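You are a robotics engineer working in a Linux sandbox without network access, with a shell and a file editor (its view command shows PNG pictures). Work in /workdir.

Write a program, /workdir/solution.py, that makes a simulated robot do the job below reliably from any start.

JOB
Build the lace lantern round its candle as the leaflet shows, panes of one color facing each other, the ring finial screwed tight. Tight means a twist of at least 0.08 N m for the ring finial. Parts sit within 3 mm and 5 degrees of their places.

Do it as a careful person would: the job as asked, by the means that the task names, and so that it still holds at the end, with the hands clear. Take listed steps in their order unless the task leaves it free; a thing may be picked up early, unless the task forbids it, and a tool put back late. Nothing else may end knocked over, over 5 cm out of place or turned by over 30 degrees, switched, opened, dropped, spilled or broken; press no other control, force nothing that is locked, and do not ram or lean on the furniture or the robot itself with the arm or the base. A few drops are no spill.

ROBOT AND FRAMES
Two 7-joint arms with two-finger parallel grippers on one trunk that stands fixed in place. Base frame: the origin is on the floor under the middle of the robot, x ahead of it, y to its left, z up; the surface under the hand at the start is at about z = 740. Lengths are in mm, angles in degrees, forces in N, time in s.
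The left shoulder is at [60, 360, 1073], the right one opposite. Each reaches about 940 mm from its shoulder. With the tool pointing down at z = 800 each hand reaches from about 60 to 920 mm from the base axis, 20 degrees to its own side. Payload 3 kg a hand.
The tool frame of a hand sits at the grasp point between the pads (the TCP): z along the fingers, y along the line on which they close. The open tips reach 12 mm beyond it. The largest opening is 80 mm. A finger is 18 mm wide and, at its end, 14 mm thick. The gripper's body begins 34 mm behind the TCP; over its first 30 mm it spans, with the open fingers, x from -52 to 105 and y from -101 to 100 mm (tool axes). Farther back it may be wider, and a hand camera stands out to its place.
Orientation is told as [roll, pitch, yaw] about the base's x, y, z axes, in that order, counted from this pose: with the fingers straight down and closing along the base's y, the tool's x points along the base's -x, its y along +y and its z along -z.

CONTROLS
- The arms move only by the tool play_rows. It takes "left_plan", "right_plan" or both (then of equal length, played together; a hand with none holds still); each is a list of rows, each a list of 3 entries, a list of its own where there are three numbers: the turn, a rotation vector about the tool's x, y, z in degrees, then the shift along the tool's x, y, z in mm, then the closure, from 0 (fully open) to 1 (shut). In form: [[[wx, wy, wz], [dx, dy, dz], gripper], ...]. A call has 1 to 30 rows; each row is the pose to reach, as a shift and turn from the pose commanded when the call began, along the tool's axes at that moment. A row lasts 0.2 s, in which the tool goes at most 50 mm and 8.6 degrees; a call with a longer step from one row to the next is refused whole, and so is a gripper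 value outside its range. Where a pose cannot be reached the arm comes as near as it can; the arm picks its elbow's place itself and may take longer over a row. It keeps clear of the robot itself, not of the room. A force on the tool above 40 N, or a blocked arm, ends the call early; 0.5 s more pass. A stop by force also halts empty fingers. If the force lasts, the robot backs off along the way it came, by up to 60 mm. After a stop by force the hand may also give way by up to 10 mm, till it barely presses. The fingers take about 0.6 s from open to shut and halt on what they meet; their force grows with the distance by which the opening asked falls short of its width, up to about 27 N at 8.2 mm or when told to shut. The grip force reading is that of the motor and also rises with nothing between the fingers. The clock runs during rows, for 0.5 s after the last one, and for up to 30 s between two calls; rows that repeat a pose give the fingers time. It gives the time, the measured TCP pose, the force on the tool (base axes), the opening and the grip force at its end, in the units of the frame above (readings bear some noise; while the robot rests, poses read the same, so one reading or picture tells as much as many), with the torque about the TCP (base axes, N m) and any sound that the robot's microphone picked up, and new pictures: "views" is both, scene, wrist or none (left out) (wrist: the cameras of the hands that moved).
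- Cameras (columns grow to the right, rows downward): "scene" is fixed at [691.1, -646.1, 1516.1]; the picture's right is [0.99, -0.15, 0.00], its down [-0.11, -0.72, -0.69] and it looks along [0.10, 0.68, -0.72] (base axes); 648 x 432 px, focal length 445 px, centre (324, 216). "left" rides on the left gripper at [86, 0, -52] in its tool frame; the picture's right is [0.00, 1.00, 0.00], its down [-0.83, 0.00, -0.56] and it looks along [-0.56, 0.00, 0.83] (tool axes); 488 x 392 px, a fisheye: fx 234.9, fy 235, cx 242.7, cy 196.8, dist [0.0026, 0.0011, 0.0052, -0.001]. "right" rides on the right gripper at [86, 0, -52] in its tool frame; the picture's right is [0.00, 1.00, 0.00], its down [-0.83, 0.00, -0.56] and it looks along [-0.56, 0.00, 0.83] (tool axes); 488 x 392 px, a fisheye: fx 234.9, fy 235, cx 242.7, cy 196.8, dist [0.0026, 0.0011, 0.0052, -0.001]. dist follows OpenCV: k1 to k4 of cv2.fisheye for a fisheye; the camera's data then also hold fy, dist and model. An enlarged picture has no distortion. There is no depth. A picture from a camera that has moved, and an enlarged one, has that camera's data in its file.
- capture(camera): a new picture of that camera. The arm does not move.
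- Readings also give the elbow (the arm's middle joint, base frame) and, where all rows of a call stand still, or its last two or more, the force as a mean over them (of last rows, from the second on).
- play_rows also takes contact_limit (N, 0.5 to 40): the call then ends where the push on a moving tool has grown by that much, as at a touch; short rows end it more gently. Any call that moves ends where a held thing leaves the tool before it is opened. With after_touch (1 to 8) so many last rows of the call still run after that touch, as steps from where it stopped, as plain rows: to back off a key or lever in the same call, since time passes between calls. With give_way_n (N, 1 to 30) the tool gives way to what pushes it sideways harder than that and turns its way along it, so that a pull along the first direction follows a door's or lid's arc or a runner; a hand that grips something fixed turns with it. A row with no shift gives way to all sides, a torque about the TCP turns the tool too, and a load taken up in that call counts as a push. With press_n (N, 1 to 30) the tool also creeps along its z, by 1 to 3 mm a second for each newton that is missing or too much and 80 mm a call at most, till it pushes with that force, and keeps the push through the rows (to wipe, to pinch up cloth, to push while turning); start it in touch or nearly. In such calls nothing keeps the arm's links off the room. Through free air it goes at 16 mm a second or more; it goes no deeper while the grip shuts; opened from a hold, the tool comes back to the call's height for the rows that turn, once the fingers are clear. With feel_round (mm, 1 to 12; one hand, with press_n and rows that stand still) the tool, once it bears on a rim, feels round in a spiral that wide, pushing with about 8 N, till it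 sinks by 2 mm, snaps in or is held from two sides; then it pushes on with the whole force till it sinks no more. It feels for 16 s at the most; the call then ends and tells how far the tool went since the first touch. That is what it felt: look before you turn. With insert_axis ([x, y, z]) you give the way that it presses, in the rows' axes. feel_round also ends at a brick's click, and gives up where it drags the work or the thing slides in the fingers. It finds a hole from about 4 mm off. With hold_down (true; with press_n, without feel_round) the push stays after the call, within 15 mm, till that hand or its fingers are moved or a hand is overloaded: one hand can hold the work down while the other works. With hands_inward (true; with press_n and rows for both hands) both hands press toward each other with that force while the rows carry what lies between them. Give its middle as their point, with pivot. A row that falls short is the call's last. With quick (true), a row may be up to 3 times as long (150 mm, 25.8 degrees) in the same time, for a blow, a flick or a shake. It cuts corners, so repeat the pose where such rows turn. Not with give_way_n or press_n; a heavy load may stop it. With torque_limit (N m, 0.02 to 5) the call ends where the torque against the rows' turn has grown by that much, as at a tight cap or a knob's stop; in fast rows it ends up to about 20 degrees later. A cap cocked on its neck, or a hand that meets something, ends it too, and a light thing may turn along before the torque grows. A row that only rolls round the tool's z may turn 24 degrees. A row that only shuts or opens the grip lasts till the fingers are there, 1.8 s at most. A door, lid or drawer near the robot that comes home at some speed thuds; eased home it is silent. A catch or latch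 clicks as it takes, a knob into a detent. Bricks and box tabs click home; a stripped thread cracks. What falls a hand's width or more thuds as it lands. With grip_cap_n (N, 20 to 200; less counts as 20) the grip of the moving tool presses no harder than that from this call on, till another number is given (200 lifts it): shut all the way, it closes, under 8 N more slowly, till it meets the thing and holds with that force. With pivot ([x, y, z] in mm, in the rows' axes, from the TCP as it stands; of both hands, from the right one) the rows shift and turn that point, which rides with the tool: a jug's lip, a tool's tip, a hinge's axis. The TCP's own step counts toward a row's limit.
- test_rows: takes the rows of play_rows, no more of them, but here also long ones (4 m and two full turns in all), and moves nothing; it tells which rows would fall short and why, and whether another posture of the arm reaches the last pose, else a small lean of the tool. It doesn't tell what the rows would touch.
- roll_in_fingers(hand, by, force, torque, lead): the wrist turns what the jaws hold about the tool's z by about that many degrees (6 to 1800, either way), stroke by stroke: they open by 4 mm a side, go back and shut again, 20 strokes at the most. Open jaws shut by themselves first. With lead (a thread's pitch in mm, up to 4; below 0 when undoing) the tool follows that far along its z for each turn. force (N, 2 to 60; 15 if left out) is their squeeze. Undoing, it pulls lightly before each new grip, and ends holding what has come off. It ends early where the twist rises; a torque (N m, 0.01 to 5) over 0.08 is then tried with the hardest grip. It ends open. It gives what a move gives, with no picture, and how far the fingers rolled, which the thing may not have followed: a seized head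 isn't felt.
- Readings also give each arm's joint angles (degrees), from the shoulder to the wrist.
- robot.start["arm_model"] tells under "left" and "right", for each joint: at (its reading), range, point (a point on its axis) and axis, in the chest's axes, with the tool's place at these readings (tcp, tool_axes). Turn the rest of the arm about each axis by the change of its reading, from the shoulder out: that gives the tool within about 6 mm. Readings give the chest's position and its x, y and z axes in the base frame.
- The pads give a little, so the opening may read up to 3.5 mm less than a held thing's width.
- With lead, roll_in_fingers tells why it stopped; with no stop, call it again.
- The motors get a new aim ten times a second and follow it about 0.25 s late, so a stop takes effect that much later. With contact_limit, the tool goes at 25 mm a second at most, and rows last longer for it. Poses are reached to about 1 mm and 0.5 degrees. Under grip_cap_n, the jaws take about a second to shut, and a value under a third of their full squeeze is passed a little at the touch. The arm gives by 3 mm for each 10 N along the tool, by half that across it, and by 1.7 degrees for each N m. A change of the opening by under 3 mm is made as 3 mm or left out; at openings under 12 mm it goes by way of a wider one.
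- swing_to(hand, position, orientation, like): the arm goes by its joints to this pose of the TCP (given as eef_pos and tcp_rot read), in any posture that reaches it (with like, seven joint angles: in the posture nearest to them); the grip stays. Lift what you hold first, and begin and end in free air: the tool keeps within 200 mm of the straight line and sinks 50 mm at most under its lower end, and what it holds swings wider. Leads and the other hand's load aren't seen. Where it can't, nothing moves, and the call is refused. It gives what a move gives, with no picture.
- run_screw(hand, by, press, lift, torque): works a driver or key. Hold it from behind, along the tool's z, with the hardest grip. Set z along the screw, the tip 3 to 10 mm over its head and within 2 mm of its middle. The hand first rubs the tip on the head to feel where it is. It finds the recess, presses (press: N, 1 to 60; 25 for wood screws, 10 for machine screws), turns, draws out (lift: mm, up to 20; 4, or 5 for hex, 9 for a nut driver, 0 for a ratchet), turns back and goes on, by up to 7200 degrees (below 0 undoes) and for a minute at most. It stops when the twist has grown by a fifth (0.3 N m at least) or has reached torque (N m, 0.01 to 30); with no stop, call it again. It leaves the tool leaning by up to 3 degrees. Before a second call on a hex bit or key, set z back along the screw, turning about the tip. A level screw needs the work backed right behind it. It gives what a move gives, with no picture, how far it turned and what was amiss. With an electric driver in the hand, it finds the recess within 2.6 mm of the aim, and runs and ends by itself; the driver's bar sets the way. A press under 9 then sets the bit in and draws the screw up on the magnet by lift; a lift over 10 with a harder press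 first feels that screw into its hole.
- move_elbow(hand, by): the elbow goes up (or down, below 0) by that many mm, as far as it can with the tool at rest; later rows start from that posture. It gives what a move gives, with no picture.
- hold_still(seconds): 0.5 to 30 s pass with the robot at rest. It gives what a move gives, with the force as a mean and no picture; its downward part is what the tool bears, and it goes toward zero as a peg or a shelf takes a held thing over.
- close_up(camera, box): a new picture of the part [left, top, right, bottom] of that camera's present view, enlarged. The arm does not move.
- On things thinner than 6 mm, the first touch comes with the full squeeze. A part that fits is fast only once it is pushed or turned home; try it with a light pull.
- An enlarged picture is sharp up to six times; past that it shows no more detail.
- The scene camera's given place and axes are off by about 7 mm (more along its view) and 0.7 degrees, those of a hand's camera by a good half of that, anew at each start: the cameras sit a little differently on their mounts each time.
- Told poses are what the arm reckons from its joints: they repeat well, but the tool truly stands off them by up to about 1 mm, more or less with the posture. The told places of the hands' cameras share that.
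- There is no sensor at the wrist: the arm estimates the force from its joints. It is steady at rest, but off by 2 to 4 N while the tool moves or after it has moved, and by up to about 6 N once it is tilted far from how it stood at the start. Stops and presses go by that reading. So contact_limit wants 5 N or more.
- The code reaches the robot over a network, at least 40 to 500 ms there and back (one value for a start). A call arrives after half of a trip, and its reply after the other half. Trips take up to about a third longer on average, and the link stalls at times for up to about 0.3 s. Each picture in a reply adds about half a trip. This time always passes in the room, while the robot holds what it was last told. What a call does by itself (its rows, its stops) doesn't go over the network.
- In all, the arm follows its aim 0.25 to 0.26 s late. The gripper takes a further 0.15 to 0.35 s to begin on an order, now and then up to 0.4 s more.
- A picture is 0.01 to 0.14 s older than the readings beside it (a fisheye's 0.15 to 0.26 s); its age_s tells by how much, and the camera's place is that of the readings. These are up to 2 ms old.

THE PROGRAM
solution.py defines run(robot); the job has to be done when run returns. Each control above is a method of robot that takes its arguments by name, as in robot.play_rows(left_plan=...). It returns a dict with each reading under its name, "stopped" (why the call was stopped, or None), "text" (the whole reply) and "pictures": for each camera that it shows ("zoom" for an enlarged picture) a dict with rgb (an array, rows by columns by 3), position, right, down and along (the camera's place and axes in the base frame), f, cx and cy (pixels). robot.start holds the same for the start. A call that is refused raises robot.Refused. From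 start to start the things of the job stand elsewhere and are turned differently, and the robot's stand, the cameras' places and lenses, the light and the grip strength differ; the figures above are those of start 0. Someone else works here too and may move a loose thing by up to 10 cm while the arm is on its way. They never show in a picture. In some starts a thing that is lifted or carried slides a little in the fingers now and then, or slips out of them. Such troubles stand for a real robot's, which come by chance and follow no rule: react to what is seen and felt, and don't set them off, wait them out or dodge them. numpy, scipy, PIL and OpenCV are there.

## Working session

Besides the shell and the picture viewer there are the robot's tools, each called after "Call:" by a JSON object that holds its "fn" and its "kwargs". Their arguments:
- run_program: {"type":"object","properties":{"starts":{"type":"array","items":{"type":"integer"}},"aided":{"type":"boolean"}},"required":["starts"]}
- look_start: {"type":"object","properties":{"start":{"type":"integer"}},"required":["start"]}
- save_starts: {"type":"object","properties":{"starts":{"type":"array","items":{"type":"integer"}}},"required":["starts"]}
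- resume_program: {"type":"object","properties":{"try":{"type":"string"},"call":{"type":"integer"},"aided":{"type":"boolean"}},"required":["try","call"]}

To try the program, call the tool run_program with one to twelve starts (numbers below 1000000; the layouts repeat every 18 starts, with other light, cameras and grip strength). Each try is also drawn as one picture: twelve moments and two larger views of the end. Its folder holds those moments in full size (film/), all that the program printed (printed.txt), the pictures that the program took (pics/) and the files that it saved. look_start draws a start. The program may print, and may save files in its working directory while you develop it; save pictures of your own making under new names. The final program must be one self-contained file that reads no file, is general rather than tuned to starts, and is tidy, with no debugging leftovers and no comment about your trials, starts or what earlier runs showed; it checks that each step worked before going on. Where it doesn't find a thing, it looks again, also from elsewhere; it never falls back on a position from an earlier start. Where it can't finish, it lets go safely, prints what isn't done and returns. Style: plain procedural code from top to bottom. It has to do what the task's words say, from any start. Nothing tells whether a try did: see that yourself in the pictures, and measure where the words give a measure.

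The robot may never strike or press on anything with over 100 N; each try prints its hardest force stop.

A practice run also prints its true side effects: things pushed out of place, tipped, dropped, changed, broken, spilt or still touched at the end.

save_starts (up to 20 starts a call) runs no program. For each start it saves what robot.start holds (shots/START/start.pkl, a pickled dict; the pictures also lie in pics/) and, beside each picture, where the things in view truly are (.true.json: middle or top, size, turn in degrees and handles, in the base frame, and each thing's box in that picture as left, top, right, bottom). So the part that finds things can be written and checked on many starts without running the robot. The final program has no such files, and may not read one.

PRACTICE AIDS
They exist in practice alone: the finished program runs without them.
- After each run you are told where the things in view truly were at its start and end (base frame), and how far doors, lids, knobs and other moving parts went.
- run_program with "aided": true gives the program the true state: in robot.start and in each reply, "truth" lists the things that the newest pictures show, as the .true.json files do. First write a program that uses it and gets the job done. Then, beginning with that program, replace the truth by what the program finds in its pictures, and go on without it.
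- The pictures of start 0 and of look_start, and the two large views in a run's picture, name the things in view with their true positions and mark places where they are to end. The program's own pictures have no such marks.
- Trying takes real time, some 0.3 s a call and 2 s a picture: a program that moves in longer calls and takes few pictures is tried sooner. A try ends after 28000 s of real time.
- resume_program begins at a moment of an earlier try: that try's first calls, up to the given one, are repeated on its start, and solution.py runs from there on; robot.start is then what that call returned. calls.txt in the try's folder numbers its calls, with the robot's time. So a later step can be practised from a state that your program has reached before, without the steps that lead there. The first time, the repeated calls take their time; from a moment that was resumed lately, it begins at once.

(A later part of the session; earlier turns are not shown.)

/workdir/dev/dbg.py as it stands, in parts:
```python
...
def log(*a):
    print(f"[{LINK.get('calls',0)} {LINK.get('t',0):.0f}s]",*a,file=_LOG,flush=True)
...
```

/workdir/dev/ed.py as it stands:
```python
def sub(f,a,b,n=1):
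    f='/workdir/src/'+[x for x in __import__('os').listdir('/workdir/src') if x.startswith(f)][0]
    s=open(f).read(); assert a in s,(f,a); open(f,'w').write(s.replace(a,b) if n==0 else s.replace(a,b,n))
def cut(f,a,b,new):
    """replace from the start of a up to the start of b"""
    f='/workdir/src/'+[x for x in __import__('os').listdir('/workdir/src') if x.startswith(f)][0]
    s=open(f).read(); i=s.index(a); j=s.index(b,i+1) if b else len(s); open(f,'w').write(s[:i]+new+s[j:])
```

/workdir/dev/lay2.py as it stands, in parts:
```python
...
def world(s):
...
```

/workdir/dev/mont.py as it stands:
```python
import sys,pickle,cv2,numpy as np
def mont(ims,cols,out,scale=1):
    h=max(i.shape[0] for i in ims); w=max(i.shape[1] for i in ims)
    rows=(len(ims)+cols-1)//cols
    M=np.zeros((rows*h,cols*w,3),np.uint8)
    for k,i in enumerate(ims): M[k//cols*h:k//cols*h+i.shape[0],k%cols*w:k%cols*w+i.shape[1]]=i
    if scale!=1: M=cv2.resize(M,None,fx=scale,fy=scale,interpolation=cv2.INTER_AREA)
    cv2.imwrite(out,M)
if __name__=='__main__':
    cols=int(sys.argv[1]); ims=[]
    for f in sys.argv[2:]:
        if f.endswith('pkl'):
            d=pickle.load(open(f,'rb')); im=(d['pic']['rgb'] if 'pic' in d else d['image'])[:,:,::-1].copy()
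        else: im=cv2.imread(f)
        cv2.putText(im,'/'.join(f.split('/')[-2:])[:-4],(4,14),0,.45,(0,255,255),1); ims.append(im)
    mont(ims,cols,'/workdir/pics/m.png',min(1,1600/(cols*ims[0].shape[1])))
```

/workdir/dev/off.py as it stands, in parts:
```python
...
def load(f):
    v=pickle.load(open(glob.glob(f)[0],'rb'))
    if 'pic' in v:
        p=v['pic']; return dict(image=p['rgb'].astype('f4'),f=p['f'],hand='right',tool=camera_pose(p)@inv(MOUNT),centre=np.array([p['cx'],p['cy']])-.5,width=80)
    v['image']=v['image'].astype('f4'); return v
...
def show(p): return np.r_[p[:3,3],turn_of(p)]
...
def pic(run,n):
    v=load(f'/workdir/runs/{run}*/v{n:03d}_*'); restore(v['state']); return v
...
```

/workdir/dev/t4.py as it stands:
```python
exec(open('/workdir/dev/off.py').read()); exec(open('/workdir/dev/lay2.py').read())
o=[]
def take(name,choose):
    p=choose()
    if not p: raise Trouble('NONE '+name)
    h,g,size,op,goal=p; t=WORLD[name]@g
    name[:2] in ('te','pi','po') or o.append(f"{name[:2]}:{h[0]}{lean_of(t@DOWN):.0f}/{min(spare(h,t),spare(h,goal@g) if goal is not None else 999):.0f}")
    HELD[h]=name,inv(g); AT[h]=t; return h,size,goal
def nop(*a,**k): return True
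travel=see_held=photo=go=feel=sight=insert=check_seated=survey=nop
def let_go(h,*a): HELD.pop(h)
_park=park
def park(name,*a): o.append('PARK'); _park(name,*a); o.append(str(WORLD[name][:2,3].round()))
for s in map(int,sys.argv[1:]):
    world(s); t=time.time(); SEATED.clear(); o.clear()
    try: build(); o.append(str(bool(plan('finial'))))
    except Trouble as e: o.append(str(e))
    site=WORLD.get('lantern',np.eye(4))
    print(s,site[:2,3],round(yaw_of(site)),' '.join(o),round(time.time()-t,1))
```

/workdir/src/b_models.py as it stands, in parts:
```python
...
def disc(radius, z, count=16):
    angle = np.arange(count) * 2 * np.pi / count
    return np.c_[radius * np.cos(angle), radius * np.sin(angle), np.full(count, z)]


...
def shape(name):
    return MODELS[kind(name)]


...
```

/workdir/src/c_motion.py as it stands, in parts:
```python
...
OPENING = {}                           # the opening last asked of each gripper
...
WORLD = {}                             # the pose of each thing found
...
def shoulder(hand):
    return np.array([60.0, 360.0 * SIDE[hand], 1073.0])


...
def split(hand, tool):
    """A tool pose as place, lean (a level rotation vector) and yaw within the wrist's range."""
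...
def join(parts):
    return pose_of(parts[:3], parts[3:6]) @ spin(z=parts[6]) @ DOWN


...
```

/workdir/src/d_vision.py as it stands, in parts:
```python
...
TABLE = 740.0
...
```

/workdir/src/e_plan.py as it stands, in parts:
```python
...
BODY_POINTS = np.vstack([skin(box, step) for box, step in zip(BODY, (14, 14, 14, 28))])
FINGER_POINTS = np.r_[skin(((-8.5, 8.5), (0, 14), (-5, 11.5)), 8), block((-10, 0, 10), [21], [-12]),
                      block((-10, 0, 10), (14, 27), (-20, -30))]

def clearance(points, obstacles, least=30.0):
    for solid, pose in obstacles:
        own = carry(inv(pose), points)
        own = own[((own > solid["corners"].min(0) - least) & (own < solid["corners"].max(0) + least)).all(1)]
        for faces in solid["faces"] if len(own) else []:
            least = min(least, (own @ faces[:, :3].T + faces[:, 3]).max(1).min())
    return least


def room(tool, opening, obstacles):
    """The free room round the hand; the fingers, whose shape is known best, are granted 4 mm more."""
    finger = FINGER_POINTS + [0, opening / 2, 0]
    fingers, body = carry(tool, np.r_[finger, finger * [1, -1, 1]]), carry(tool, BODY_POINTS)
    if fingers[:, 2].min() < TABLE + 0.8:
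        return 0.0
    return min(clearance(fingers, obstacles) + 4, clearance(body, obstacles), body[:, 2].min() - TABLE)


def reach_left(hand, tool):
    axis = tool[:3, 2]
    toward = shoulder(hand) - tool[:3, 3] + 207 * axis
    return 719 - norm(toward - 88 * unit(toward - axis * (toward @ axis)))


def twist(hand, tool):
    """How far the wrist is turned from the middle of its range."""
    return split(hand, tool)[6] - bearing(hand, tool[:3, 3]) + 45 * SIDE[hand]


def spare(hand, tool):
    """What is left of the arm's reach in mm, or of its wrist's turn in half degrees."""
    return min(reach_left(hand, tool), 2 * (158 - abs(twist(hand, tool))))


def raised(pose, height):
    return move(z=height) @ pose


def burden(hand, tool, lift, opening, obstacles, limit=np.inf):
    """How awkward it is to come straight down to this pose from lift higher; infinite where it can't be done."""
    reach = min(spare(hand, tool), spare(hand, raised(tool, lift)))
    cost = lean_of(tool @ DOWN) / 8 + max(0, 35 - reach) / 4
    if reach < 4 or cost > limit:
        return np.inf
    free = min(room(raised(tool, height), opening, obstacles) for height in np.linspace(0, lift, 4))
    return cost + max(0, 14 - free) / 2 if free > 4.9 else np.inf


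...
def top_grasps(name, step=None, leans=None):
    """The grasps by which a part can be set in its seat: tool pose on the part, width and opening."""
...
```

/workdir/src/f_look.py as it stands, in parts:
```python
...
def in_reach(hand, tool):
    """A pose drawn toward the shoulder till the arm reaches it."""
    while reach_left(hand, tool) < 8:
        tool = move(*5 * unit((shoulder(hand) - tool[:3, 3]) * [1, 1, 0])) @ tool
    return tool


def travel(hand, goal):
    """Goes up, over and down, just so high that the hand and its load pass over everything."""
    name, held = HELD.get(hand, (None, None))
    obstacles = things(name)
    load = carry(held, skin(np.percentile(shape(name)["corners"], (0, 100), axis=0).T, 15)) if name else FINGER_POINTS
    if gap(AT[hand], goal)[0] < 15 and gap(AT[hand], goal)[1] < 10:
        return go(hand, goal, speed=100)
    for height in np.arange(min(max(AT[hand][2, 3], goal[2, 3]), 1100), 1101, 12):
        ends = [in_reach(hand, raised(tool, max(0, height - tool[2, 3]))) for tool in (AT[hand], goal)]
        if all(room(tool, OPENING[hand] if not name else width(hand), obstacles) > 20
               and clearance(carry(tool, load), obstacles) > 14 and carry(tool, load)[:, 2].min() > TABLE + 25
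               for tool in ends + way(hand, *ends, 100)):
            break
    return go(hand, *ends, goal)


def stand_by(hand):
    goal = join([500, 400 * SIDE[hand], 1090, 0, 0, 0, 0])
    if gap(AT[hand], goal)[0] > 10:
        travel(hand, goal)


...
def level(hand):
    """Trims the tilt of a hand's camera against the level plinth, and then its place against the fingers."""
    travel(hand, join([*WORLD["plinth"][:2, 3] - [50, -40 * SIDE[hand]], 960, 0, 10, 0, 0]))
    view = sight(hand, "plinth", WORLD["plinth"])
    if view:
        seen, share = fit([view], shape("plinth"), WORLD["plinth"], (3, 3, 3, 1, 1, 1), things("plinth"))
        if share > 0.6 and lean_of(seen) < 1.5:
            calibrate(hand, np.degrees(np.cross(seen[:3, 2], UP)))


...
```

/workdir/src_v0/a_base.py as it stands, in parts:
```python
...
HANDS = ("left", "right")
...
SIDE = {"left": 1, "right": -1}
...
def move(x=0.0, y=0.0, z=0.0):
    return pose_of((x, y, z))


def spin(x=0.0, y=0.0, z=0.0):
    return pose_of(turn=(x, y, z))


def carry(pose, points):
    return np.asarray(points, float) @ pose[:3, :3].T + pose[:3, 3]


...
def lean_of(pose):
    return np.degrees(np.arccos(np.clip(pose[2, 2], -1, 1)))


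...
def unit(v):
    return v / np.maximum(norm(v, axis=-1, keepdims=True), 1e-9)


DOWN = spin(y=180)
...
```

```bash
cd /workdir; for s in 1 2 11 14; do tail -n 6 runs/028_start$s/calls.txt | cut -c1-260; tail -n 6 runs/028_start$s/log.txt | cut -c1-200; done; tail -n 32 runs/028_start13/log.txt | cut -c1-200; python3 -c "
import pickle
d=pickle.load(open('shots/0/start.pkl','rb')); import pprint; pprint.pprint(d['arm_model'],width=200)"
```

```text
14 49.7 s close_up
15 50.5 s close_up
16 51.3 s close_up
17 54.1 s close_up
18 57.3 s play_rows
19 60.7 s play_rows
[16 7s]  photo 13 sight r f 1699 track [ 0. -0.  0. -0.  0. -0.]
[16 7s]   refine socket share 0.91 sure 0.9 moved [0.8 0.1] err [-1.1 -0.5 -0.1] yaw -16.9 tilt 0.0/0
[17 7s]  photo 14 sight r f 1147 track [ 0. -0.  0. -0.  0. -0.]
[17 7s]   refine finial share 0.69 sure 0.69 moved [2.2 5.2] err [-1.6 -0.1  3. ] yaw -1.0 tilt 100.1/104
[19 61s]   TROUBLE in go the left hand was stopped on its way: it fell short
[19 61s]   TROUBLE in build the left hand was stopped on its way: it fell short
14 45.7 s close_up
15 46.5 s close_up
16 47.1 s close_up
17 49.8 s close_up
18 52.7 s play_rows
19 55.8 s play_rows
[16 5s]  photo 13 sight r f 1652 track [-0. -0.  0.  0. -0. -0.]
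[16 5s]   refine socket share 0.88 sure 0.88 moved [1.  1.2] err [-0.1 -1.8 -0.1] yaw -29.9 tilt 0.0/0
[17 5s]  photo 14 sight l f 1010 track [ 0.   0.  -0.1 -0.   0.   0. ]
[17 5s]   refine finial share 0.64 sure 0.57 moved [1.  1.6] err [0.4 2.7 4.1] yaw 13.3 tilt 103.1/104
[19 56s]   TROUBLE in go the left hand was stopped on its way: it fell short
[19 56s]   TROUBLE in build the left hand was stopped on its way: it fell short
14 45.9 s close_up
15 46.8 s close_up
16 47.3 s close_up
17 49.9 s close_up
18 52.9 s play_rows
19 56.1 s play_rows
[16 6s]  photo 13 sight r f 1643 track [ 0.  0.  0.  0. -0.  0.]
[16 6s]   refine socket share 0.89 sure 0.89 moved [1.2 1.3] err [-2.1 -2.2 -0.1] yaw 5.0 tilt 0.0/0
[17 6s]  photo 14 sight l f 984 track [-0.  -0.1 -0.  -0.  -0.   0. ]
[17 6s]   refine finial share 0.69 sure 0.69 moved [1.  3.5] err [2.9 1.5 4.4] yaw 0.5 tilt 104.1/104
[19 56s]   TROUBLE in go the left hand was stopped on its way: it fell short
[19 56s]   TROUBLE in build the left hand was stopped on its way: it fell short
14 46.6 s close_up
15 47.3 s close_up
16 47.9 s close_up
17 50.3 s close_up
18 53.4 s play_rows
19 56.8 s play_rows
[16 8s]  photo 13 sight r f 1484 track [-0. -0. -0. -0. -0.  0.]
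[16 8s]   refine socket share 0.93 sure 0.93 moved [0.8 0.5] err [ 3.2 -2.4  0.1] yaw 4.7 tilt 0.0/0
[17 8s]  photo 14 sight r f 1658 track [-0.  0.  0.  0.  0. -0.]
[17 8s]   refine finial share 0.83 sure 0.83 moved [1.  1.5] err [ 1.2 -0.9  4.4] yaw -0.1 tilt 104.3/104
[19 57s]   TROUBLE in go the left hand was stopped on its way: it fell short
[19 57s]   TROUBLE in build the left hand was stopped on its way: it fell short
[44 98s]  photo 24 sight l f 290 track [ 0.2 -0.9  0.5 -0.2  0.   0.3]
[44 98s]   refine plinth share 1.0 sure 0.97 moved [2.3 0.2] err [ 0.2  0.8 -2. ] yaw -0.2 tilt 0.0/0
[44 98s] == park finial
[47 113s]  photo 25 sight r f 954 track [-0.1 -0.4 -0.5  0.3  0.1 -0. ]
[47 113s]   refine finial share 0.97 sure 0.97 moved [4.9 3.3] err [-2.   1.5  4.3] yaw -0.6 tilt 103.9/104
[49 115s]  photo 26 sight r f 1239 track [ 0.5 -0.1  0.1 -0.2 -0.2 -0.2]
[49 115s]   refine finial share 0.95 sure 0.95 moved [0.4 0.2] err [-2.3  1.4  4.4] yaw -0.6 tilt 103.7/104
[51 118s]   feel left 0.4 F [0.8, 0.8, 0.5]
[52 119s]   jaws right 0 -> 19.2
[53 120s]   took finial right lean 9 spare 10
[55 127s]  photo 27 shift r f 1312 track [ 0.7  0.1  0.2 -0.2  0.1  0.4]
[55 127s]   held finial 1.0 change [ 0.1  0.1 -0.2  0.  -1.7  0.2] err [-0.3 -0.8  3.2] yaw -1.3 tilt 99.3/101
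[57 130s]   feel left 0.7 F [0.8, 0.3, 1.2]
[58 131s]   jaws right 33.6 -> 34.0
[60 132s]  photo 28 sight r f 850 track [ 0.  -0.2 -0.2  0.2 -0.1 -0.3]
[60 132s]   refine finial share 0.94 sure 0.94 moved [1.8 4.9] err [ 0.6 -0.7  4.2] yaw -0.0 tilt 104.1/104
[60 132s] ===== socket real 238
[60 132s] == park socket
[62 150s]  photo 29 sight r f 575 track [ 0.  -0.4 -0.4 -0.1  0.  -0. ]
[62 150s]   refine socket share 0.97 sure 0.93 moved [4.8 0. ] err [0.4 0.3 0.6] yaw -11.9 tilt 0.0/0
[64 152s]  photo 30 sight r f 701 track [-0.1  0.1 -0.1 -0.1  0.  -0. ]
[64 152s]   refine socket share 0.95 sure 0.9 moved [0.4 0. ] err [ 0.3 -0.   0.8] yaw -11.9 tilt 0.0/0
[66 155s]   feel left 0.3 F [0.1, 1.9, 0.3]
[67 157s]   jaws right 0 -> 46.4
[68 158s]   took socket right lean 40 spare 10
[70 163s]  photo 31 shift r f 667 track [-0.6 -0.4 -0.3 -0.3 -0.   0.2]
[70 163s]   held socket 0.93 change [-0.9  0.2  0.5  0.1 -3.3  0.2] err [-1.9 -0.2 -1.2] yaw -12.3 tilt 3.3/0
[72 166s]   STOP play_rows stopped in row 2 (right hand): the arm was blocked (forearm on something outside); the commanded pose is now the measured one [] [[0.3, -1.7, 2.5], [1.3, 2.2, -0.4]]
[72 166s]   TROUBLE in go the right hand was stopped on its way: stopped in row 2 (right hand): the arm was blocked (forearm on something outside); the commanded pose is now the measured one
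[72 166s]   TROUBLE in park the right hand was stopped on its way: stopped in row 2 (right hand): the arm was blocked (forearm on something outside); the commanded pose is now the measured one
[72 166s]   TROUBLE in fit_part the right hand was stopped on its way: stopped in row 2 (right hand): the arm was blocked (forearm on something outside); the commanded pose is now the measured one
[72 166s]   TROUBLE in build the right hand was stopped on its way: stopped in row 2 (right hand): the arm was blocked (forearm on something outside); the commanded pose is now the measured one
{'left': {'at': [9.48, 1.17, 5.78, 118.28, -0.12, 60.55, 15.32],
          'axis': [[0.0, 0.0, -1.0], [0.1648, 0.9863, 0.0], [-0.0202, 0.0034, -0.9998], [0.2632, 0.9647, -0.0021], [-0.8398, 0.2302, 0.4917], [0.2642, 0.9645, -0.0003], [0.0, 0.0003, 1.0]],
          'point': [[60.0, 360.0, 0.0], [60.0, 360.0, 0.0], [66.4, 358.9, 315.9], [146.0, 337.2, 314.3], [507.6, 238.3, 197.3], [507.6, 238.3, 197.3], [592.5, 215.0, 90.3]],
          'range': [[-164.0, 164.0], [-99.0, 99.0], [-164.0, 164.0], [6.0, 174.0], [-164.0, 164.0], [-33.0, 179.0], [-209.0, 119.0]],
          'slides': [False, False, False, False, False, False, False],
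          'tcp': [592.5, 215.0, -9.7],
          'tool_axes': [[-1.0, 0.0, 0.0], [0.0, 1.0, -0.0003], [0.0, -0.0003, -1.0]]},
 'right': {'at': [8.23, 4.1, 5.16, 114.87, -0.43, 60.98, 13.64],
           'axis': [[0.0, 0.0, 1.0], [-0.1432, 0.9897, 0.0], [0.0708, 0.0103, 0.9974], [-0.2314, 0.9728, 0.0064], [0.8505, 0.2055, -0.4841], [-0.235, 0.972, -0.0001], [0.0011, 0.0001, -1.0]],
           'point': [[60.0, -360.0, 0.0], [60.0, -360.0, 0.0], [82.4, -356.8, 315.2], [162.4, -337.7, 309.3], [528.0, -250.0, 195.6], [528.0, -250.0, 195.6], [613.7, -229.3, 88.7]],
           'range': [[-164.0, 164.0], [-99.0, 99.0], [-164.0, 164.0], [6.0, 174.0], [-164.0, 164.0], [-33.0, 179.0], [-209.0, 119.0]],
           'slides': [False, False, False, False, False, False, False],
           'tcp': [613.8, -229.3, -11.3],
           'tool_axes': [[-1.0, 0.0009, -0.0011], [0.0009, 1.0, 0.0001], [0.0011, 0.0001, -1.0]]}}
```

View /workdir/runs/028_start13/film.png

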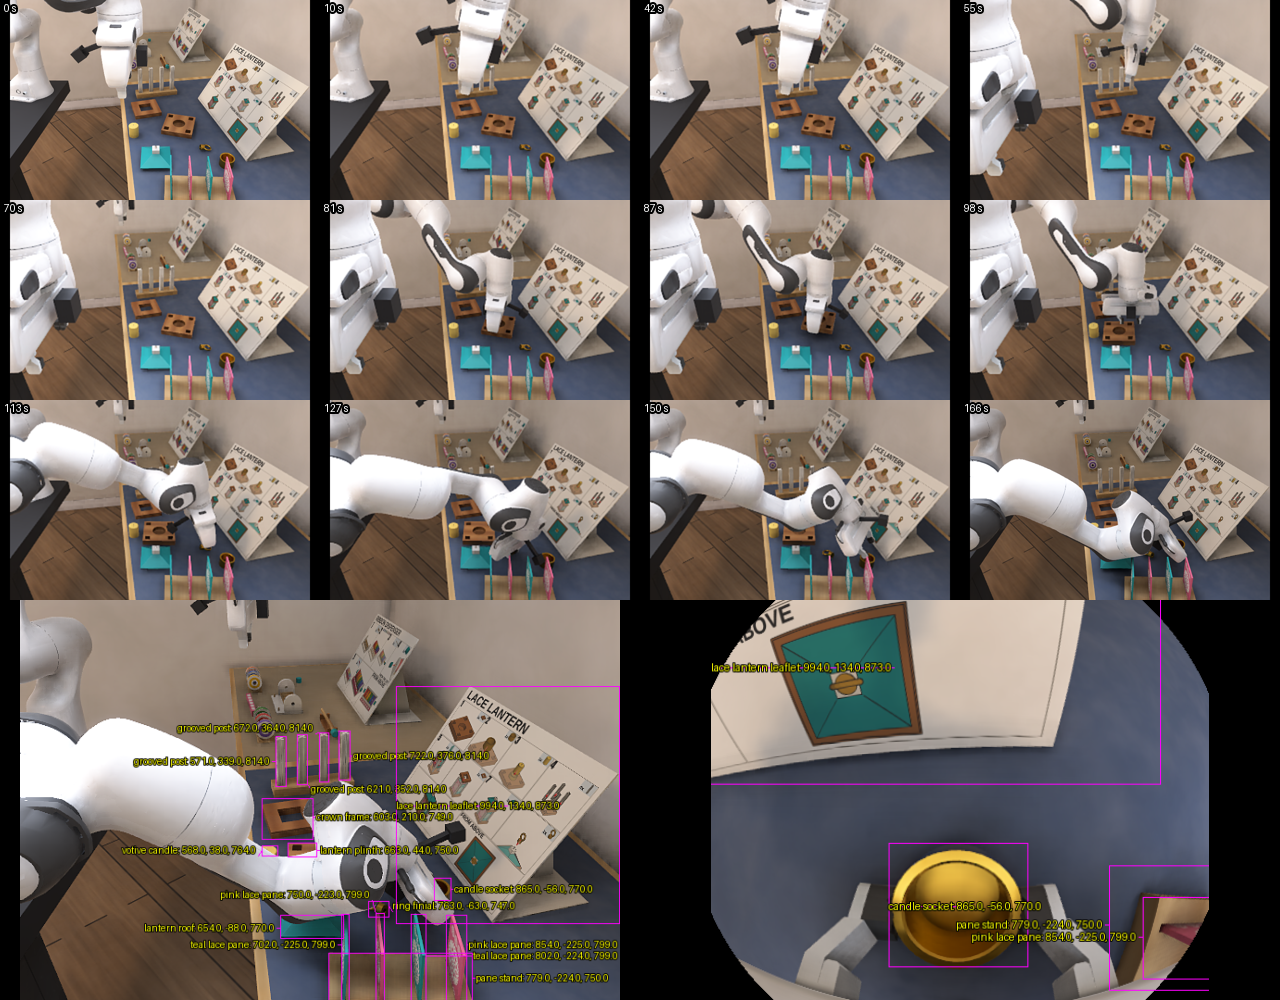

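```bash
cd /workdir/dev; cat > /tmp/a.py <<'EOF'
exec(open('/workdir/dev/off.py').read())
def wrist(hand,tool):
    axis=tool[:3,2]; back=tool[:3,3]-207*axis; toward=shoulder(hand)-back
    return back+88*unit(toward-axis*(toward@axis))
for n in (30,31):
    v=pic('028_start13',n); t=v['tool']; print(show(t),split('right',t),wrist('right',t),reach_left('right',t))
    print([ (k,WORLD[k][:3,3]) for k in WORLD if k[:2] in ('te','pi','so')])
for s in (5,):
    import re
    print([l[:90] for l in open(f'/workdir/runs/028_start{s}/log.txt') if 'took' in l or 'park' in l])
    ch=[l[:120] for l in open(f'/workdir/runs/028_start{s}/log.txt') if 'seated' in l or 'turned' in l]
    print(''.join(l.rstrip()+'\n' for l in ch))
EOF
python3 /tmp/a.py
```

```text
[ 882.85 -103.93  798.19  155.99  -38.73   56.74] [ 882.85 -103.93  798.19  -18.8   -35.31    0.    152.11] [702.68 -98.25 932.73] 11.024720357162892
[('socket', array([ 886.42, -105.67,  740.62])), ('pink 0', array([ 849.54, -226.19,  745.09])), ('pink 1', array([ 745.6 , -222.72,  745.05])), ('teal 0', array([ 693.62, -220.98,  745.02])), ('teal 1', array([ 797.57, -224.45,  745.07]))]
[ 855.51  -60.55  785.6  -164.67  -17.06  -59.92] [855.51 -60.55 785.6    8.09 -39.16   0.   191.83] [ 666.74 -124.45  889.88] 42.87416943845312
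[('socket', array([859.29, -59.81, 755.01])), ('pink 0', array([ 849.54, -226.19,  745.09])), ('pink 1', array([ 745.6 , -222.72,  745.05])), ('teal 0', array([ 693.62, -220.98,  745.02])), ('teal 1', array([ 797.57, -224.45,  745.07]))]
['[27 67s] == park finial\n', '[36 93s]   took finial right lean 14 spare 112\n', '[43 105s] == park roof\n', '[52 127s]   took roof left lean 10 spare 58\n', '[67 153s]   took plinth left lean 0 spare 45\n', '[74 164s] == park socket\n', '[84 200s]   took socket right lean 48 spare 10\n', '[100 231s]   took socket right lean 0 spare 31\n', '[120 272s]   took candle left lean 0 spare 37\n', '[139 304s]   took post 0 left lean 0 spare 209\n', '[159 332s]   took post 1 left lean 0 spare 210\n', '[179 362s]   took post 2 left lean 0 spare 60\n', '[199 394s]   took post 3 left lean 8 spare 149\n', '[220 434s]   took teal 0 right lean 3 spare 106\n', '[239 468s]   took pink 0 right lean 27 spare 36\n', '[258 502s]   took teal 1 right lean 15 spare 53\n', '[277 537s]   took pink 1 right lean 9 spare 80\n', '[297 579s]   took frame left lean 0 spare 142\n', '[316 608s]   took roof left lean 10 spare 36\n', '[336 643s]   took finial right lean 4 spare 175\n']
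[111 249s]  photo 41 check_seated r f 341 track [-0.7 -0.8 -0.1 -0.1 -0.1 -0.1]
[111 249s]   seated 0.97 [-0.5 -0.2  0.2  0.1 -0.2  0. ] err [ 0.2  1.  -0.4] yaw -5.5 tilt 0.2/0
[131 290s]  photo 46 check_seated l f 479 track [0.3 0.6 0.5 0.  0.1 0.1]
[131 290s]   seated 1.0 [ 0.2 -0.8  0.2 -0.   0.1 -0. ] err [-0.   0.1 -1.6] yaw -20.7 tilt 0.1/0
[151 319s]  photo 52 check_seated l f 736 track [ 0.2 -0.4  0.1 -0.1 -0.2 -0.1]
[151 319s]   seated 0.94 [-0.1  0.  -0.1 -0.1  0.3  0.3] err [-0.5  0.4 -1.4] yaw -0.5 tilt 0.3/0
[171 348s]  photo 58 check_seated l f 497 track [ 0.2 -0.1 -0.1  0.1  0.1  0.1]
[171 348s]   seated 0.89 [ 0.1 -0.1 -0.1 -0.1  0.1 -0.1] err [-0.1  0.5 -1.1] yaw -0.6 tilt 0.1/0
[191 381s]  photo 64 check_seated l f 331 track [ 0.1 -0.4  0.  -0.  -0.1 -0.1]
[191 381s]   seated 0.9 [-0.2 -0.2 -0.3  0.1 -0.1 -0.1] err [-0.3 -0.1 -1.3] yaw 0.2 tilt 0.1/0
[211 413s]  photo 70 check_seated l f 196 track [-0.4 -0.1  0.7  0.2 -0.1  0.2]
[211 413s]   seated 0.97 [-0.3 -0.5 -0.4 -0.1  0.3 -0.4] err [-0.7 -0.2 -1.2] yaw 0.1 tilt 0.3/0
[231 454s]  photo 75 check_seated r f 379 track [ 0.3  0.2 -0.1  0.3 -0.2 -0.3]
[231 454s]   seated 1.0 [-0.2 -0.  -0.9  0.   0.4 -0.1] err [-0.7  0.8 -0.8] yaw 0.4 tilt 0.4/0
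[250 488s]  photo 80 check_seated r f 577 track [-0.4  0.2 -0.5 -0.1 -0.1  0.1]
[250 488s]   seated 0.98 [-0.3  0.  -1.2  0.   0.3 -0.1] err [ 1.   0.6 -0.8] yaw 0.4 tilt 0.3/0
[269 522s]  photo 85 check_seated r f 566 track [-0.1  0.1 -0.   0.  -0.  -0.3]
[269 522s]   seated 1.0 [-0.1 -0.  -0.5  0.   0.3 -0.2] err [ 1.3  0.6 -0.5] yaw 0.1 tilt 0.3/0
[288 557s]  photo 90 check_seated r f 325 track [-0.3  0.5 -0.1 -0.   0.1  0.3]
[288 557s]   seated 1.0 [ 0.1 -0.  -0.  -0.   0.2 -0.2] err [-0.   0.1 -0.3] yaw 0.3 tilt 0.2/0
[308 594s]  photo 95 check_seated l f 340 track [-0.  -0.7 -0.4 -0.1  0.   0. ]
[308 594s]   seated 0.99 [-0.1 -0.2 -0.9  0.1 -0.3 -0.2] err [-0.5 -0.2 -1.4] yaw 0.4 tilt 0.3/0
[327 624s]  photo 100 check_seated l f 411 track [ 0.6  0.1  0.  -0.  -0.3 -0. ]
[327 624s]   seated 0.89 [ 1.  -0.5 -0.3  0.3 -0.   0.1] err [-0.7 -0.6 -0.5] yaw 0.3 tilt 0.3/0
[363 686s]  photo 110 see_turned l f 377 track [ 0.2  0.5 -0.7  0.2 -0.2  0.3]
[363 686s]   turned 0.7 0.85 twist -100 [([697.0, 12.0, 959.0], 7.0, 0), ([697.0, 12.0, 909.0], -72.0, 0), ([697.0, 12.0
[370 698s]  photo 111 see_turned l f 375 track [ 0.2  0.   1.2  0.1 -0.1 -0.4]
[370 698s]   turned 0.2 0.63 twist -100 [([698.0, 12.0, 958.0], -173.0, 0), ([698.0, 13.0, 910.0], -74.0, 0), ([697.0, 1
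[377 711s]  photo 112 see_turned l f 369 track [-0.   0.5 -0.5 -0.   0.1  0.2]
[377 711s]   turned 0.8 0.71 twist -100 [([698.0, 12.0, 958.0], 7.0, 0), ([698.0, 12.0, 910.0], -74.0, 0), ([697.0, 12.0
[384 723s]  photo 113 see_turned l f 369 track [-0.5 -0.8  0.4  0.   0.1 -0.2]
[384 723s]   turned -0.2 0.72 twist -100 [([697.0, 12.0, 957.0], -173.0, 0), ([697.0, 13.0, 910.0], -73.0, 0), ([697.0,
[391 735s]  photo 114 see_turned l f 366 track [ 0.   0.1 -0.4 -0.3 -0.   0.1]
[391 735s]   turned 0.6 0.7 twist -100 [([699.0, 13.0, 957.0], 7.0, 0), ([698.0, 13.0, 910.0], -74.0, 0), ([697.0, 12.0,
[398 747s]  photo 115 see_turned l f 366 track [-0.3  0.5 -0.3  0.3  0.1 -0.2]
[398 747s]   turned 0.0 0.74 twist -100 [([698.0, 12.0, 956.0], -173.0, 0), ([698.0, 12.0, 910.0], -74.0, 0), ([697.0, 1
[405 759s]  photo 116 see_turned l f 364 track [ 0.4 -0.5  0.3  0.   0.1  0.2]
[405 759s]   turned 0.2 0.69 twist -100 [([699.0, 12.0, 956.0], 7.0, 0), ([699.0, 13.0, 910.0], -74.0, 0), ([697.0, 12.0
[412 771s]  photo 117 see_turned l f 362 track [-0.  -0.1 -0.3 -0.   0.  -0.1]
[412 771s]   turned -0.2 0.72 twist -100 [([698.0, 13.0, 955.0], -173.0, 0), ([698.0, 13.0, 910.0], -74.0, 0), ([697.0,
[419 784s]  photo 118 see_turned l f 362 track [ 0.2  0.4  0.4 -0.2  0.   0.2]
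[419 784s]   turned 0.3 0.71 twist -100 [([698.0, 12.0, 955.0], 7.0, 0), ([698.0, 12.0, 910.0], -74.0, 0), ([697.0, 12.0
[426 797s]  photo 119 see_turned l f 359 track [ 0.3  0.7 -0.3  0.2 -0.2  0.1]
[426 797s]   turned -1.0 0.73 twist -100 [([698.0, 12.0, 954.0], -173.0, 0), ([698.0, 12.0, 910.0], -73.0, 0), ([697.0,
[433 809s]  photo 120 see_turned l f 358 track [ 0.1 -0.2  0.3  0.   0.1 -0.4]
[433 809s]   turned 0.6 0.72 twist -100 [([698.0, 12.0, 954.0], 7.0, 0), ([698.0, 12.0, 910.0], -74.0, 0), ([697.0, 12.0
[439 819s]  photo 121 see_turned l f 360 track [ 0.6 -0.3 -0.2  0.2  0.4  0.2]
[439 819s]   turned -0.3 0.72 twist 38 [([698.0, 14.0, 953.0], -35.0, 0), ([698.0, 14.0, 910.0], -73.0, 0), ([697.0, 12.
[441 821s]  photo 122 see_turned l f 357 track [ 0.4  0.5 -0.4 -0.  -0.1 -0.2]
[441 821s]   turned -0.5 0.62 twist 8 [([699.0, 14.0, 954.0], -64.0, 0), ([699.0, 14.0, 910.0], -74.0, 0), ([697.0, 12.0
[443 823s]  photo 123 see_turned l f 357 track [-0.2 -0.8  0.3  0.   0.1  0. ]
[443 823s]   turned 0.3 0.67 twist -22 [([698.0, 13.0, 953.0], -94.0, 0), ([698.0, 13.0, 910.0], -74.0, 0), ([697.0, 12.
[445 825s]  photo 124 see_turned l f 359 track [-0.1  0.8 -0.   0.   0.1  0.1]
[445 825s]   turned 0.7 0.74 twist -52 [([699.0, 13.0, 953.0], -125.0, 0), ([699.0, 13.0, 910.0], -74.0, 0), ([697.0, 12
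[447 827s]  photo 125 see_turned l f 357 track [-0.3 -0.3  0.  -0.1 -0.  -0. ]
[447 827s]   turned -0.2 0.74 twist -82 [([698.0, 12.0, 953.0], -155.0, 0), ([698.0, 12.0, 910.0], -74.0, 0), ([697.0, 1
[449 829s]  photo 126 see_turned l f 357 track [ 0.3 -0.2 -0.1  0.  -0.   0.3]
[449 829s]   turned 0.2 0.72 twist -100 [([699.0, 12.0, 953.0], -173.0, 0), ([699.0, 12.0, 910.0], -74.0, 0), ([697.0, 1
[455 838s]  photo 127 see_turned l f 359 track [ 0.  -0.1  0.1 -0.   0.1 -0.3]
[455 838s]   turned -0.1 0.72 twist 50 [([698.0, 14.0, 953.0], 157.0, 0), ([698.0, 14.0, 910.0], -74.0, 0), ([697.0, 12.
[457 840s]  photo 128 see_turned l f 354 track [ 0.2  0.2  0.   0.1 -0.  -0.1]
[457 840s]   turned -0.2 0.66 twist 20 [([698.0, 14.0, 953.0], 128.0, 0), ([698.0, 14.0, 910.0], -74.0, 0), ([697.0, 12.
[459 842s]  photo 129 see_turned l f 356 track [-0.3  0.6 -0.2 -0.2 -0.  -0. ]
[459 842s]   turned 8.3 0.7 twist -10 [([699.0, 13.0, 953.0], 98.0, 0), ([699.0, 14.0, 910.0], -83.0, 0), ([698.0, 13.0,
[461 844s]  photo 130 see_turned l f 356 track [-0.  -0.7 -0.2  0.   0.   0. ]
[461 844s]   turned 29.9 0.67 twist -40 [([699.0, 13.0, 953.0], 68.0, 0), ([699.0, 13.0, 910.0], -112.0, 0), ([698.0, 13
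[463 846s]  photo 131 see_turned l f 354 track [ 0.1  0.2 -0.6  0.1 -0.1 -0.2]
[463 846s]   turned 9.8 0.65 twist -50 [([699.0, 12.0, 953.0], 59.0, 0), ([699.0, 12.0, 910.0], -122.0, 0), ([698.0, 13.
[467 851s]  photo 132 check_seated l f 539 track [ 0.  -0.   1.1 -0.  -0.1  0.5]
[467 851s]   seated 0.89 [-0.7 -0.1 -0.3 -0.2 -0.1  0.8] err [ 0.3 -0.5 -2.4] yaw -2.2 tilt 0.2/0
```

```bash
cd /workdir/dev; cat > /tmp/e.py <<'EOF'
from ed import *
cut('e_','def room(tool','def twist(','''def wrist_of(hand, tool):
    """Where the wrist's axes meet while the forearm points at the shoulder."""
    axis = tool[:3, 2]
    toward = shoulder(hand) - tool[:3, 3]
    return tool[:3, 3] - 207 * axis + 88 * unit(toward - axis * (toward @ axis))


def room(hand, tool, opening, obstacles):
    """The free room round forearm and hand; the fingers, whose shape is known best, are granted 4 mm more."""
    finger = FINGER_POINTS + [0, opening / 2, 0]
    fingers, body = carry(tool, np.r_[finger, finger * [1, -1, 1]]), carry(tool, BODY_POINTS)
    if fingers[:, 2].min() < TABLE + 0.8:
        return 0.0
    wrist = wrist_of(hand, tool)
    back = unit(shoulder(hand) - wrist)
    leftward = unit(np.cross(back, -tool[:3, 2]))
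    arm = (wrist + np.array([0 * back, 55 * leftward, 90 * back + 50 * leftward]))[:, None] + 72 * BALL
    return min(clearance(fingers, obstacles) + 4, clearance(np.r_[body, np.vstack(arm)], obstacles),
               body[:, 2].min() - TABLE)


def reach_left(hand, tool):
    return 719 - norm(shoulder(hand) - wrist_of(hand, tool))


''')
sub('e_','''

def clearance(''','''BALL = np.vstack([disc(np.cos(a), np.sin(a), int(14 * np.cos(a)) + 1) for a in np.radians([-90, -65, -40, -15, 20])])


def clearance(''')
sub('e_','room(raised(tool, height), opening','room(hand, raised(tool, height), opening')
sub('f_','room(tool, OPENING','room(hand, tool, OPENING')
sub('f_','''    travel(hand, join([*WORLD["plinth"][:2, 3] - [50, -40 * SIDE[hand]], 960, 0, 10, 0, 0]))''','''    travel(hand, in_reach(hand, join([*WORLD["plinth"][:2, 3] - [50, -40 * SIDE[hand]], 960, 0, 5, 0, 0])))''')
s=open('t4.py').read()
s=s.replace("travel=see_held=","fit_finial=travel=see_held=")
s=s.replace("def nop(","def stand_by(h): pass\ndef nop(")
open('t4.py','w').write(s)
EOF
PYTHONPATH=. python3 /tmp/e.py; python3 -c "
import numpy as np
print(np.cross([-1,0,0],[0,0,1]))"; (python3 t4.py 0 1 2 3 4 5 6 7 8 > /tmp/o1 2>&1 & python3 t4.py 9 10 11 12 13 14 15 16 17 > /tmp/o2 2>&1; wait; cat /tmp/o1 /tmp/o2)
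```

```text
[0 1 0]
0 [656. -52.] -84 PARK fi:r0/38 [ 802. -190.] pl:r0/59 so:r30/35 ca:l0/39 PARK ro:r0/30 [ 680. -180.] fr:l0/113 ro:r0/132 True 14.5
1 [ 648. -100.] -72 pl:r0/64 PARK [818. 134.] so:r10/34 ca:l30/27 fr:l0/83 ro:r0/46 False 21.8
2 [ 648. -100.] -78 PARK fi:r0/69 [ 778. -250.] pl:r0/61 so:r20/35 ca:l0/19 fr:l0/86 ro:r0/53 True 10.3
3 [ 648. -116.] 12 PARK fi:r0/64 [ 803. -249.] pl:r0/67 so:r10/27 ca:l0/28 fr:l0/82 ro:r0/163 True 8.0
4 [ 648. -100.] -78 PARK fi:r0/48 [ 800. -254.] pl:r0/62 so:r30/36 ca:l0/27 fr:l0/86 ro:r0/160 True 8.6
5 [696.  12.] 12 PARK fi:r12/112 [ 638. -191.] PARK ro:l10/34 [860. 400.] pl:l0/42 PARK so:r48/5 [ 820. -140.] so:r0/10 ca:l0/65 fr:l0/63 ro:l10/34 True 21.7
6 [648. -28.] 18 pl:r0/36 PARK fi:l0/11 [779.  93.] so:r10/27 ca:l0/74 fr:l0/75 ro:r0/128 True 14.5
7 [656. -76.] -78 PARK fi:l0/131 [555. 184.] pl:r0/75 so:r10/35 ca:l0/20 PARK ro:r0/33 [ 800. -160.] fr:l0/40 ro:r0/36 True 11.4
8 [704.  12.] -48 PARK fi:l0/157 [558.  30.] pl:r0/41 so:r10/50 ca:l0/51 fr:l0/60 ro:r0/60 True 16.8
9 [ 648. -100.] -78 PARK fi:r0/45 [ 803. -229.] pl:r0/78 so:r10/8 ca:l10/24 fr:l0/86 ro:r0/160 True 10.2
10 [688. -20.] -72 PARK fi:r0/112 [ 638. -270.] pl:r0/25 so:r20/30 ca:l10/39 PARK ro:r10/70 [ 740. -180.] fr:l0/45 ro:r0/89 True 18.3
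11 [ 648. -100.] -72 PARK fi:r0/84 [ 780. -254.] pl:r0/59 so:r30/39 PARK ca:l32/5 [860. 300.] ca:l10/33 fr:l0/83 ro:r0/160 True 27.1
12 [656.  76.] 96 PARK fi:l0/47 [790. 182.] pl:l0/97 so:r30/26 ca:l0/39 fr:l0/133 ro:r10/84 True 8.2
13 [664.  44.] 180 pl:l0/70 PARK fi:r12/15 [776. -79.] PARK [ 886. -106.] NONE socket 9.2
14 [664. -36.] 90 PARK fr:l0/34 [840. 180.] pl:r0/53 so:r30/5 ca:l0/81 fr:l0/34 ro:r0/59 True 6.0
15 [672.  -4.] 0 PARK fi:l0/108 [720. 174.] pl:l0/69 so:r0/39 ca:l10/42 fr:l0/115 ro:r0/96 True 17.1
16 [680. -12.] -90 PARK fi:r0/37 [ 794. -160.] pl:l0/62 so:r10/32 ca:l0/80 fr:l0/119 ro:r0/93 True 9.4
17 [696.   4.] -96 PARK fi:l12/82 [748. 181.] pl:l0/59 so:r30/40 ca:l0/74 PARK ro:r0/22 [ 700. -140.] fr:l0/107 ro:r0/71 True 17.1
```

```bash
cd /workdir/dev; cat > /tmp/a.py <<'EOF'
exec(open('/workdir/dev/off.py').read()); exec(open('/workdir/dev/lay2.py').read())
def options(name,grasps,hands=HANDS):
    R=[]
    for g,size,op in grasps:
        for h in hands:
            t=WORLD[name]@g; sp=min(spare(h,t),spare(h,raised(t,50)))
            if sp<2: continue
            fr={k:min(room(h,raised(t,z),op,[(shape(k),WORLD[k])]) for z in (0,25,50)) for k in WORLD if k!=name and (k=='leaflet' or norm(WORLD[k][:2,3]-t[:2,3])<400)}
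            k=min(fr,key=fr.get); R.append((min(fr[k],sp+3),h,round(lean_of(t@DOWN)),round(split(h,t)[6]),round(sp),k,round(fr[k],1)))
    R.sort(reverse=True); return R[:5]
for s,n in ((13,'socket'),(5,'socket'),(14,'socket'),(11,'candle'),(1,'candle')):
    world(s); print(s,n,WORLD[n][:3,3]); del WORLD['finial']
    for r in options(n,top_grasps(n,5,range(16,57,4))): print('  ',r[1:])
    if n=='socket':
        G=[(spin(z=yaw)@move(0,side*22.2,26)@spin(y=lean)@DOWN@move(z=-6),4,20) for yaw in range(0,360,5) for side in (1,-1) for lean in (*range(16,45,4),*range(-44,-15,4))]
        for r in options(n,G): print('   wall',r[1:])
EOF
time python3 /tmp/a.py
```

```text
13 socket [ 886. -106.  740.]
   ('right', 44, 149, 4, 'roof', np.float64(4.3))
   ('right', 44, 154, 11, 'roof', np.float64(3.8))
   ('right', 40, 154, 8, 'pink 1', np.float64(3.2))
   ('right', 36, 154, 4, 'pink 1', np.float64(0.6))
   ('right', 44, 159, 17, 'pink 1', np.float64(0.5))
   wall ('right', 40, 164, 5, 'roof', np.float64(7.1))
   wall ('right', 40, 169, 10, 'pink 1', np.float64(5.9))
   wall ('right', 36, 169, 6, 'pink 1', np.float64(5.9))
   wall ('right', 32, 174, 5, 'pink 1', np.float64(5.1))
   wall ('right', 32, -6, 5, 'pink 1', np.float64(5.1))
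5 socket [ 922. -137.  740.]
   ('right', 40, 181, 3, 'pink 0', np.float64(4.8))
   ('right', 44, 171, 2, 'teal 0', np.float64(2.6))
   ('right', 40, 186, 4, 'teal 0', np.float64(2.0))
   ('right', 44, 176, 4, 'teal 0', np.float64(1.4))
   ('right', 48, 216, 3, 'pink 0', np.float64(0.8))
   wall ('right', 36, 201, 2, 'teal 1', np.float64(6.6))
   wall ('right', 36, 216, 4, 'teal 0', np.float64(5.1))
   wall ('right', 44, 201, 9, 'teal 0', np.float64(4.1))
   wall ('right', 36, 206, 3, 'teal 1', np.float64(4.0))
   wall ('right', 44, 196, 7, 'roof', np.float64(3.8))
14 socket [ 937. -360.  740.]
   ('right', 44, 146, 8, 'panestand', np.float64(11.2))
   ('right', 32, 181, 8, 'pink 1', np.float64(12.6))
   ('right', 40, 151, 9, 'pink 1', np.float64(10.4))
   ('right', 44, 151, 12, 'pink 1', np.float64(10.0))
   ('right', 48, 146, 11, 'panestand', np.float64(9.7))
   wall ('right', 36, 191, 16, 'pink 1', np.float64(18.7))
   wall ('right', 36, 186, 15, 'pink 1', np.float64(16.9))
   wall ('right', 32, 191, 11, 'pink 1', np.float64(18.7))
   wall ('right', 32, 186, 10, 'panestand', np.float64(21.8))
   wall ('right', 40, 166, 10, 'pink 1', np.float64(14.6))
11 candle [931. 212. 740.]
   ('left', 48, -188, 18, 'post 2', np.float64(21.1))
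   ('left', 48, -193, 18, 'post 2', np.float64(22.4))
   ('left', 48, -198, 18, 'post 3', np.float64(22.0))
   ('left', 52, -188, 18, 'post 1', np.float64(22.0))
   ('left', 52, -193, 18, 'post 1', np.float64(20.5))
1 candle [900. 195. 740.]
   ('left', 32, -201, 26, 'post 2', np.float64(29.4))
   ('left', 36, -201, 26, 'post 2', np.float64(27.4))
   ('left', 28, -201, 24, 'leaflet', np.float64(27.7))
   ('left', 28, -21, 24, 'plinth', np.float64(26.1))
   ('left', 28, -16, 24, 'post 3', np.float64(26.0))
real	0m19.104s
user	0m19.720s
sys	0m0.120s
```

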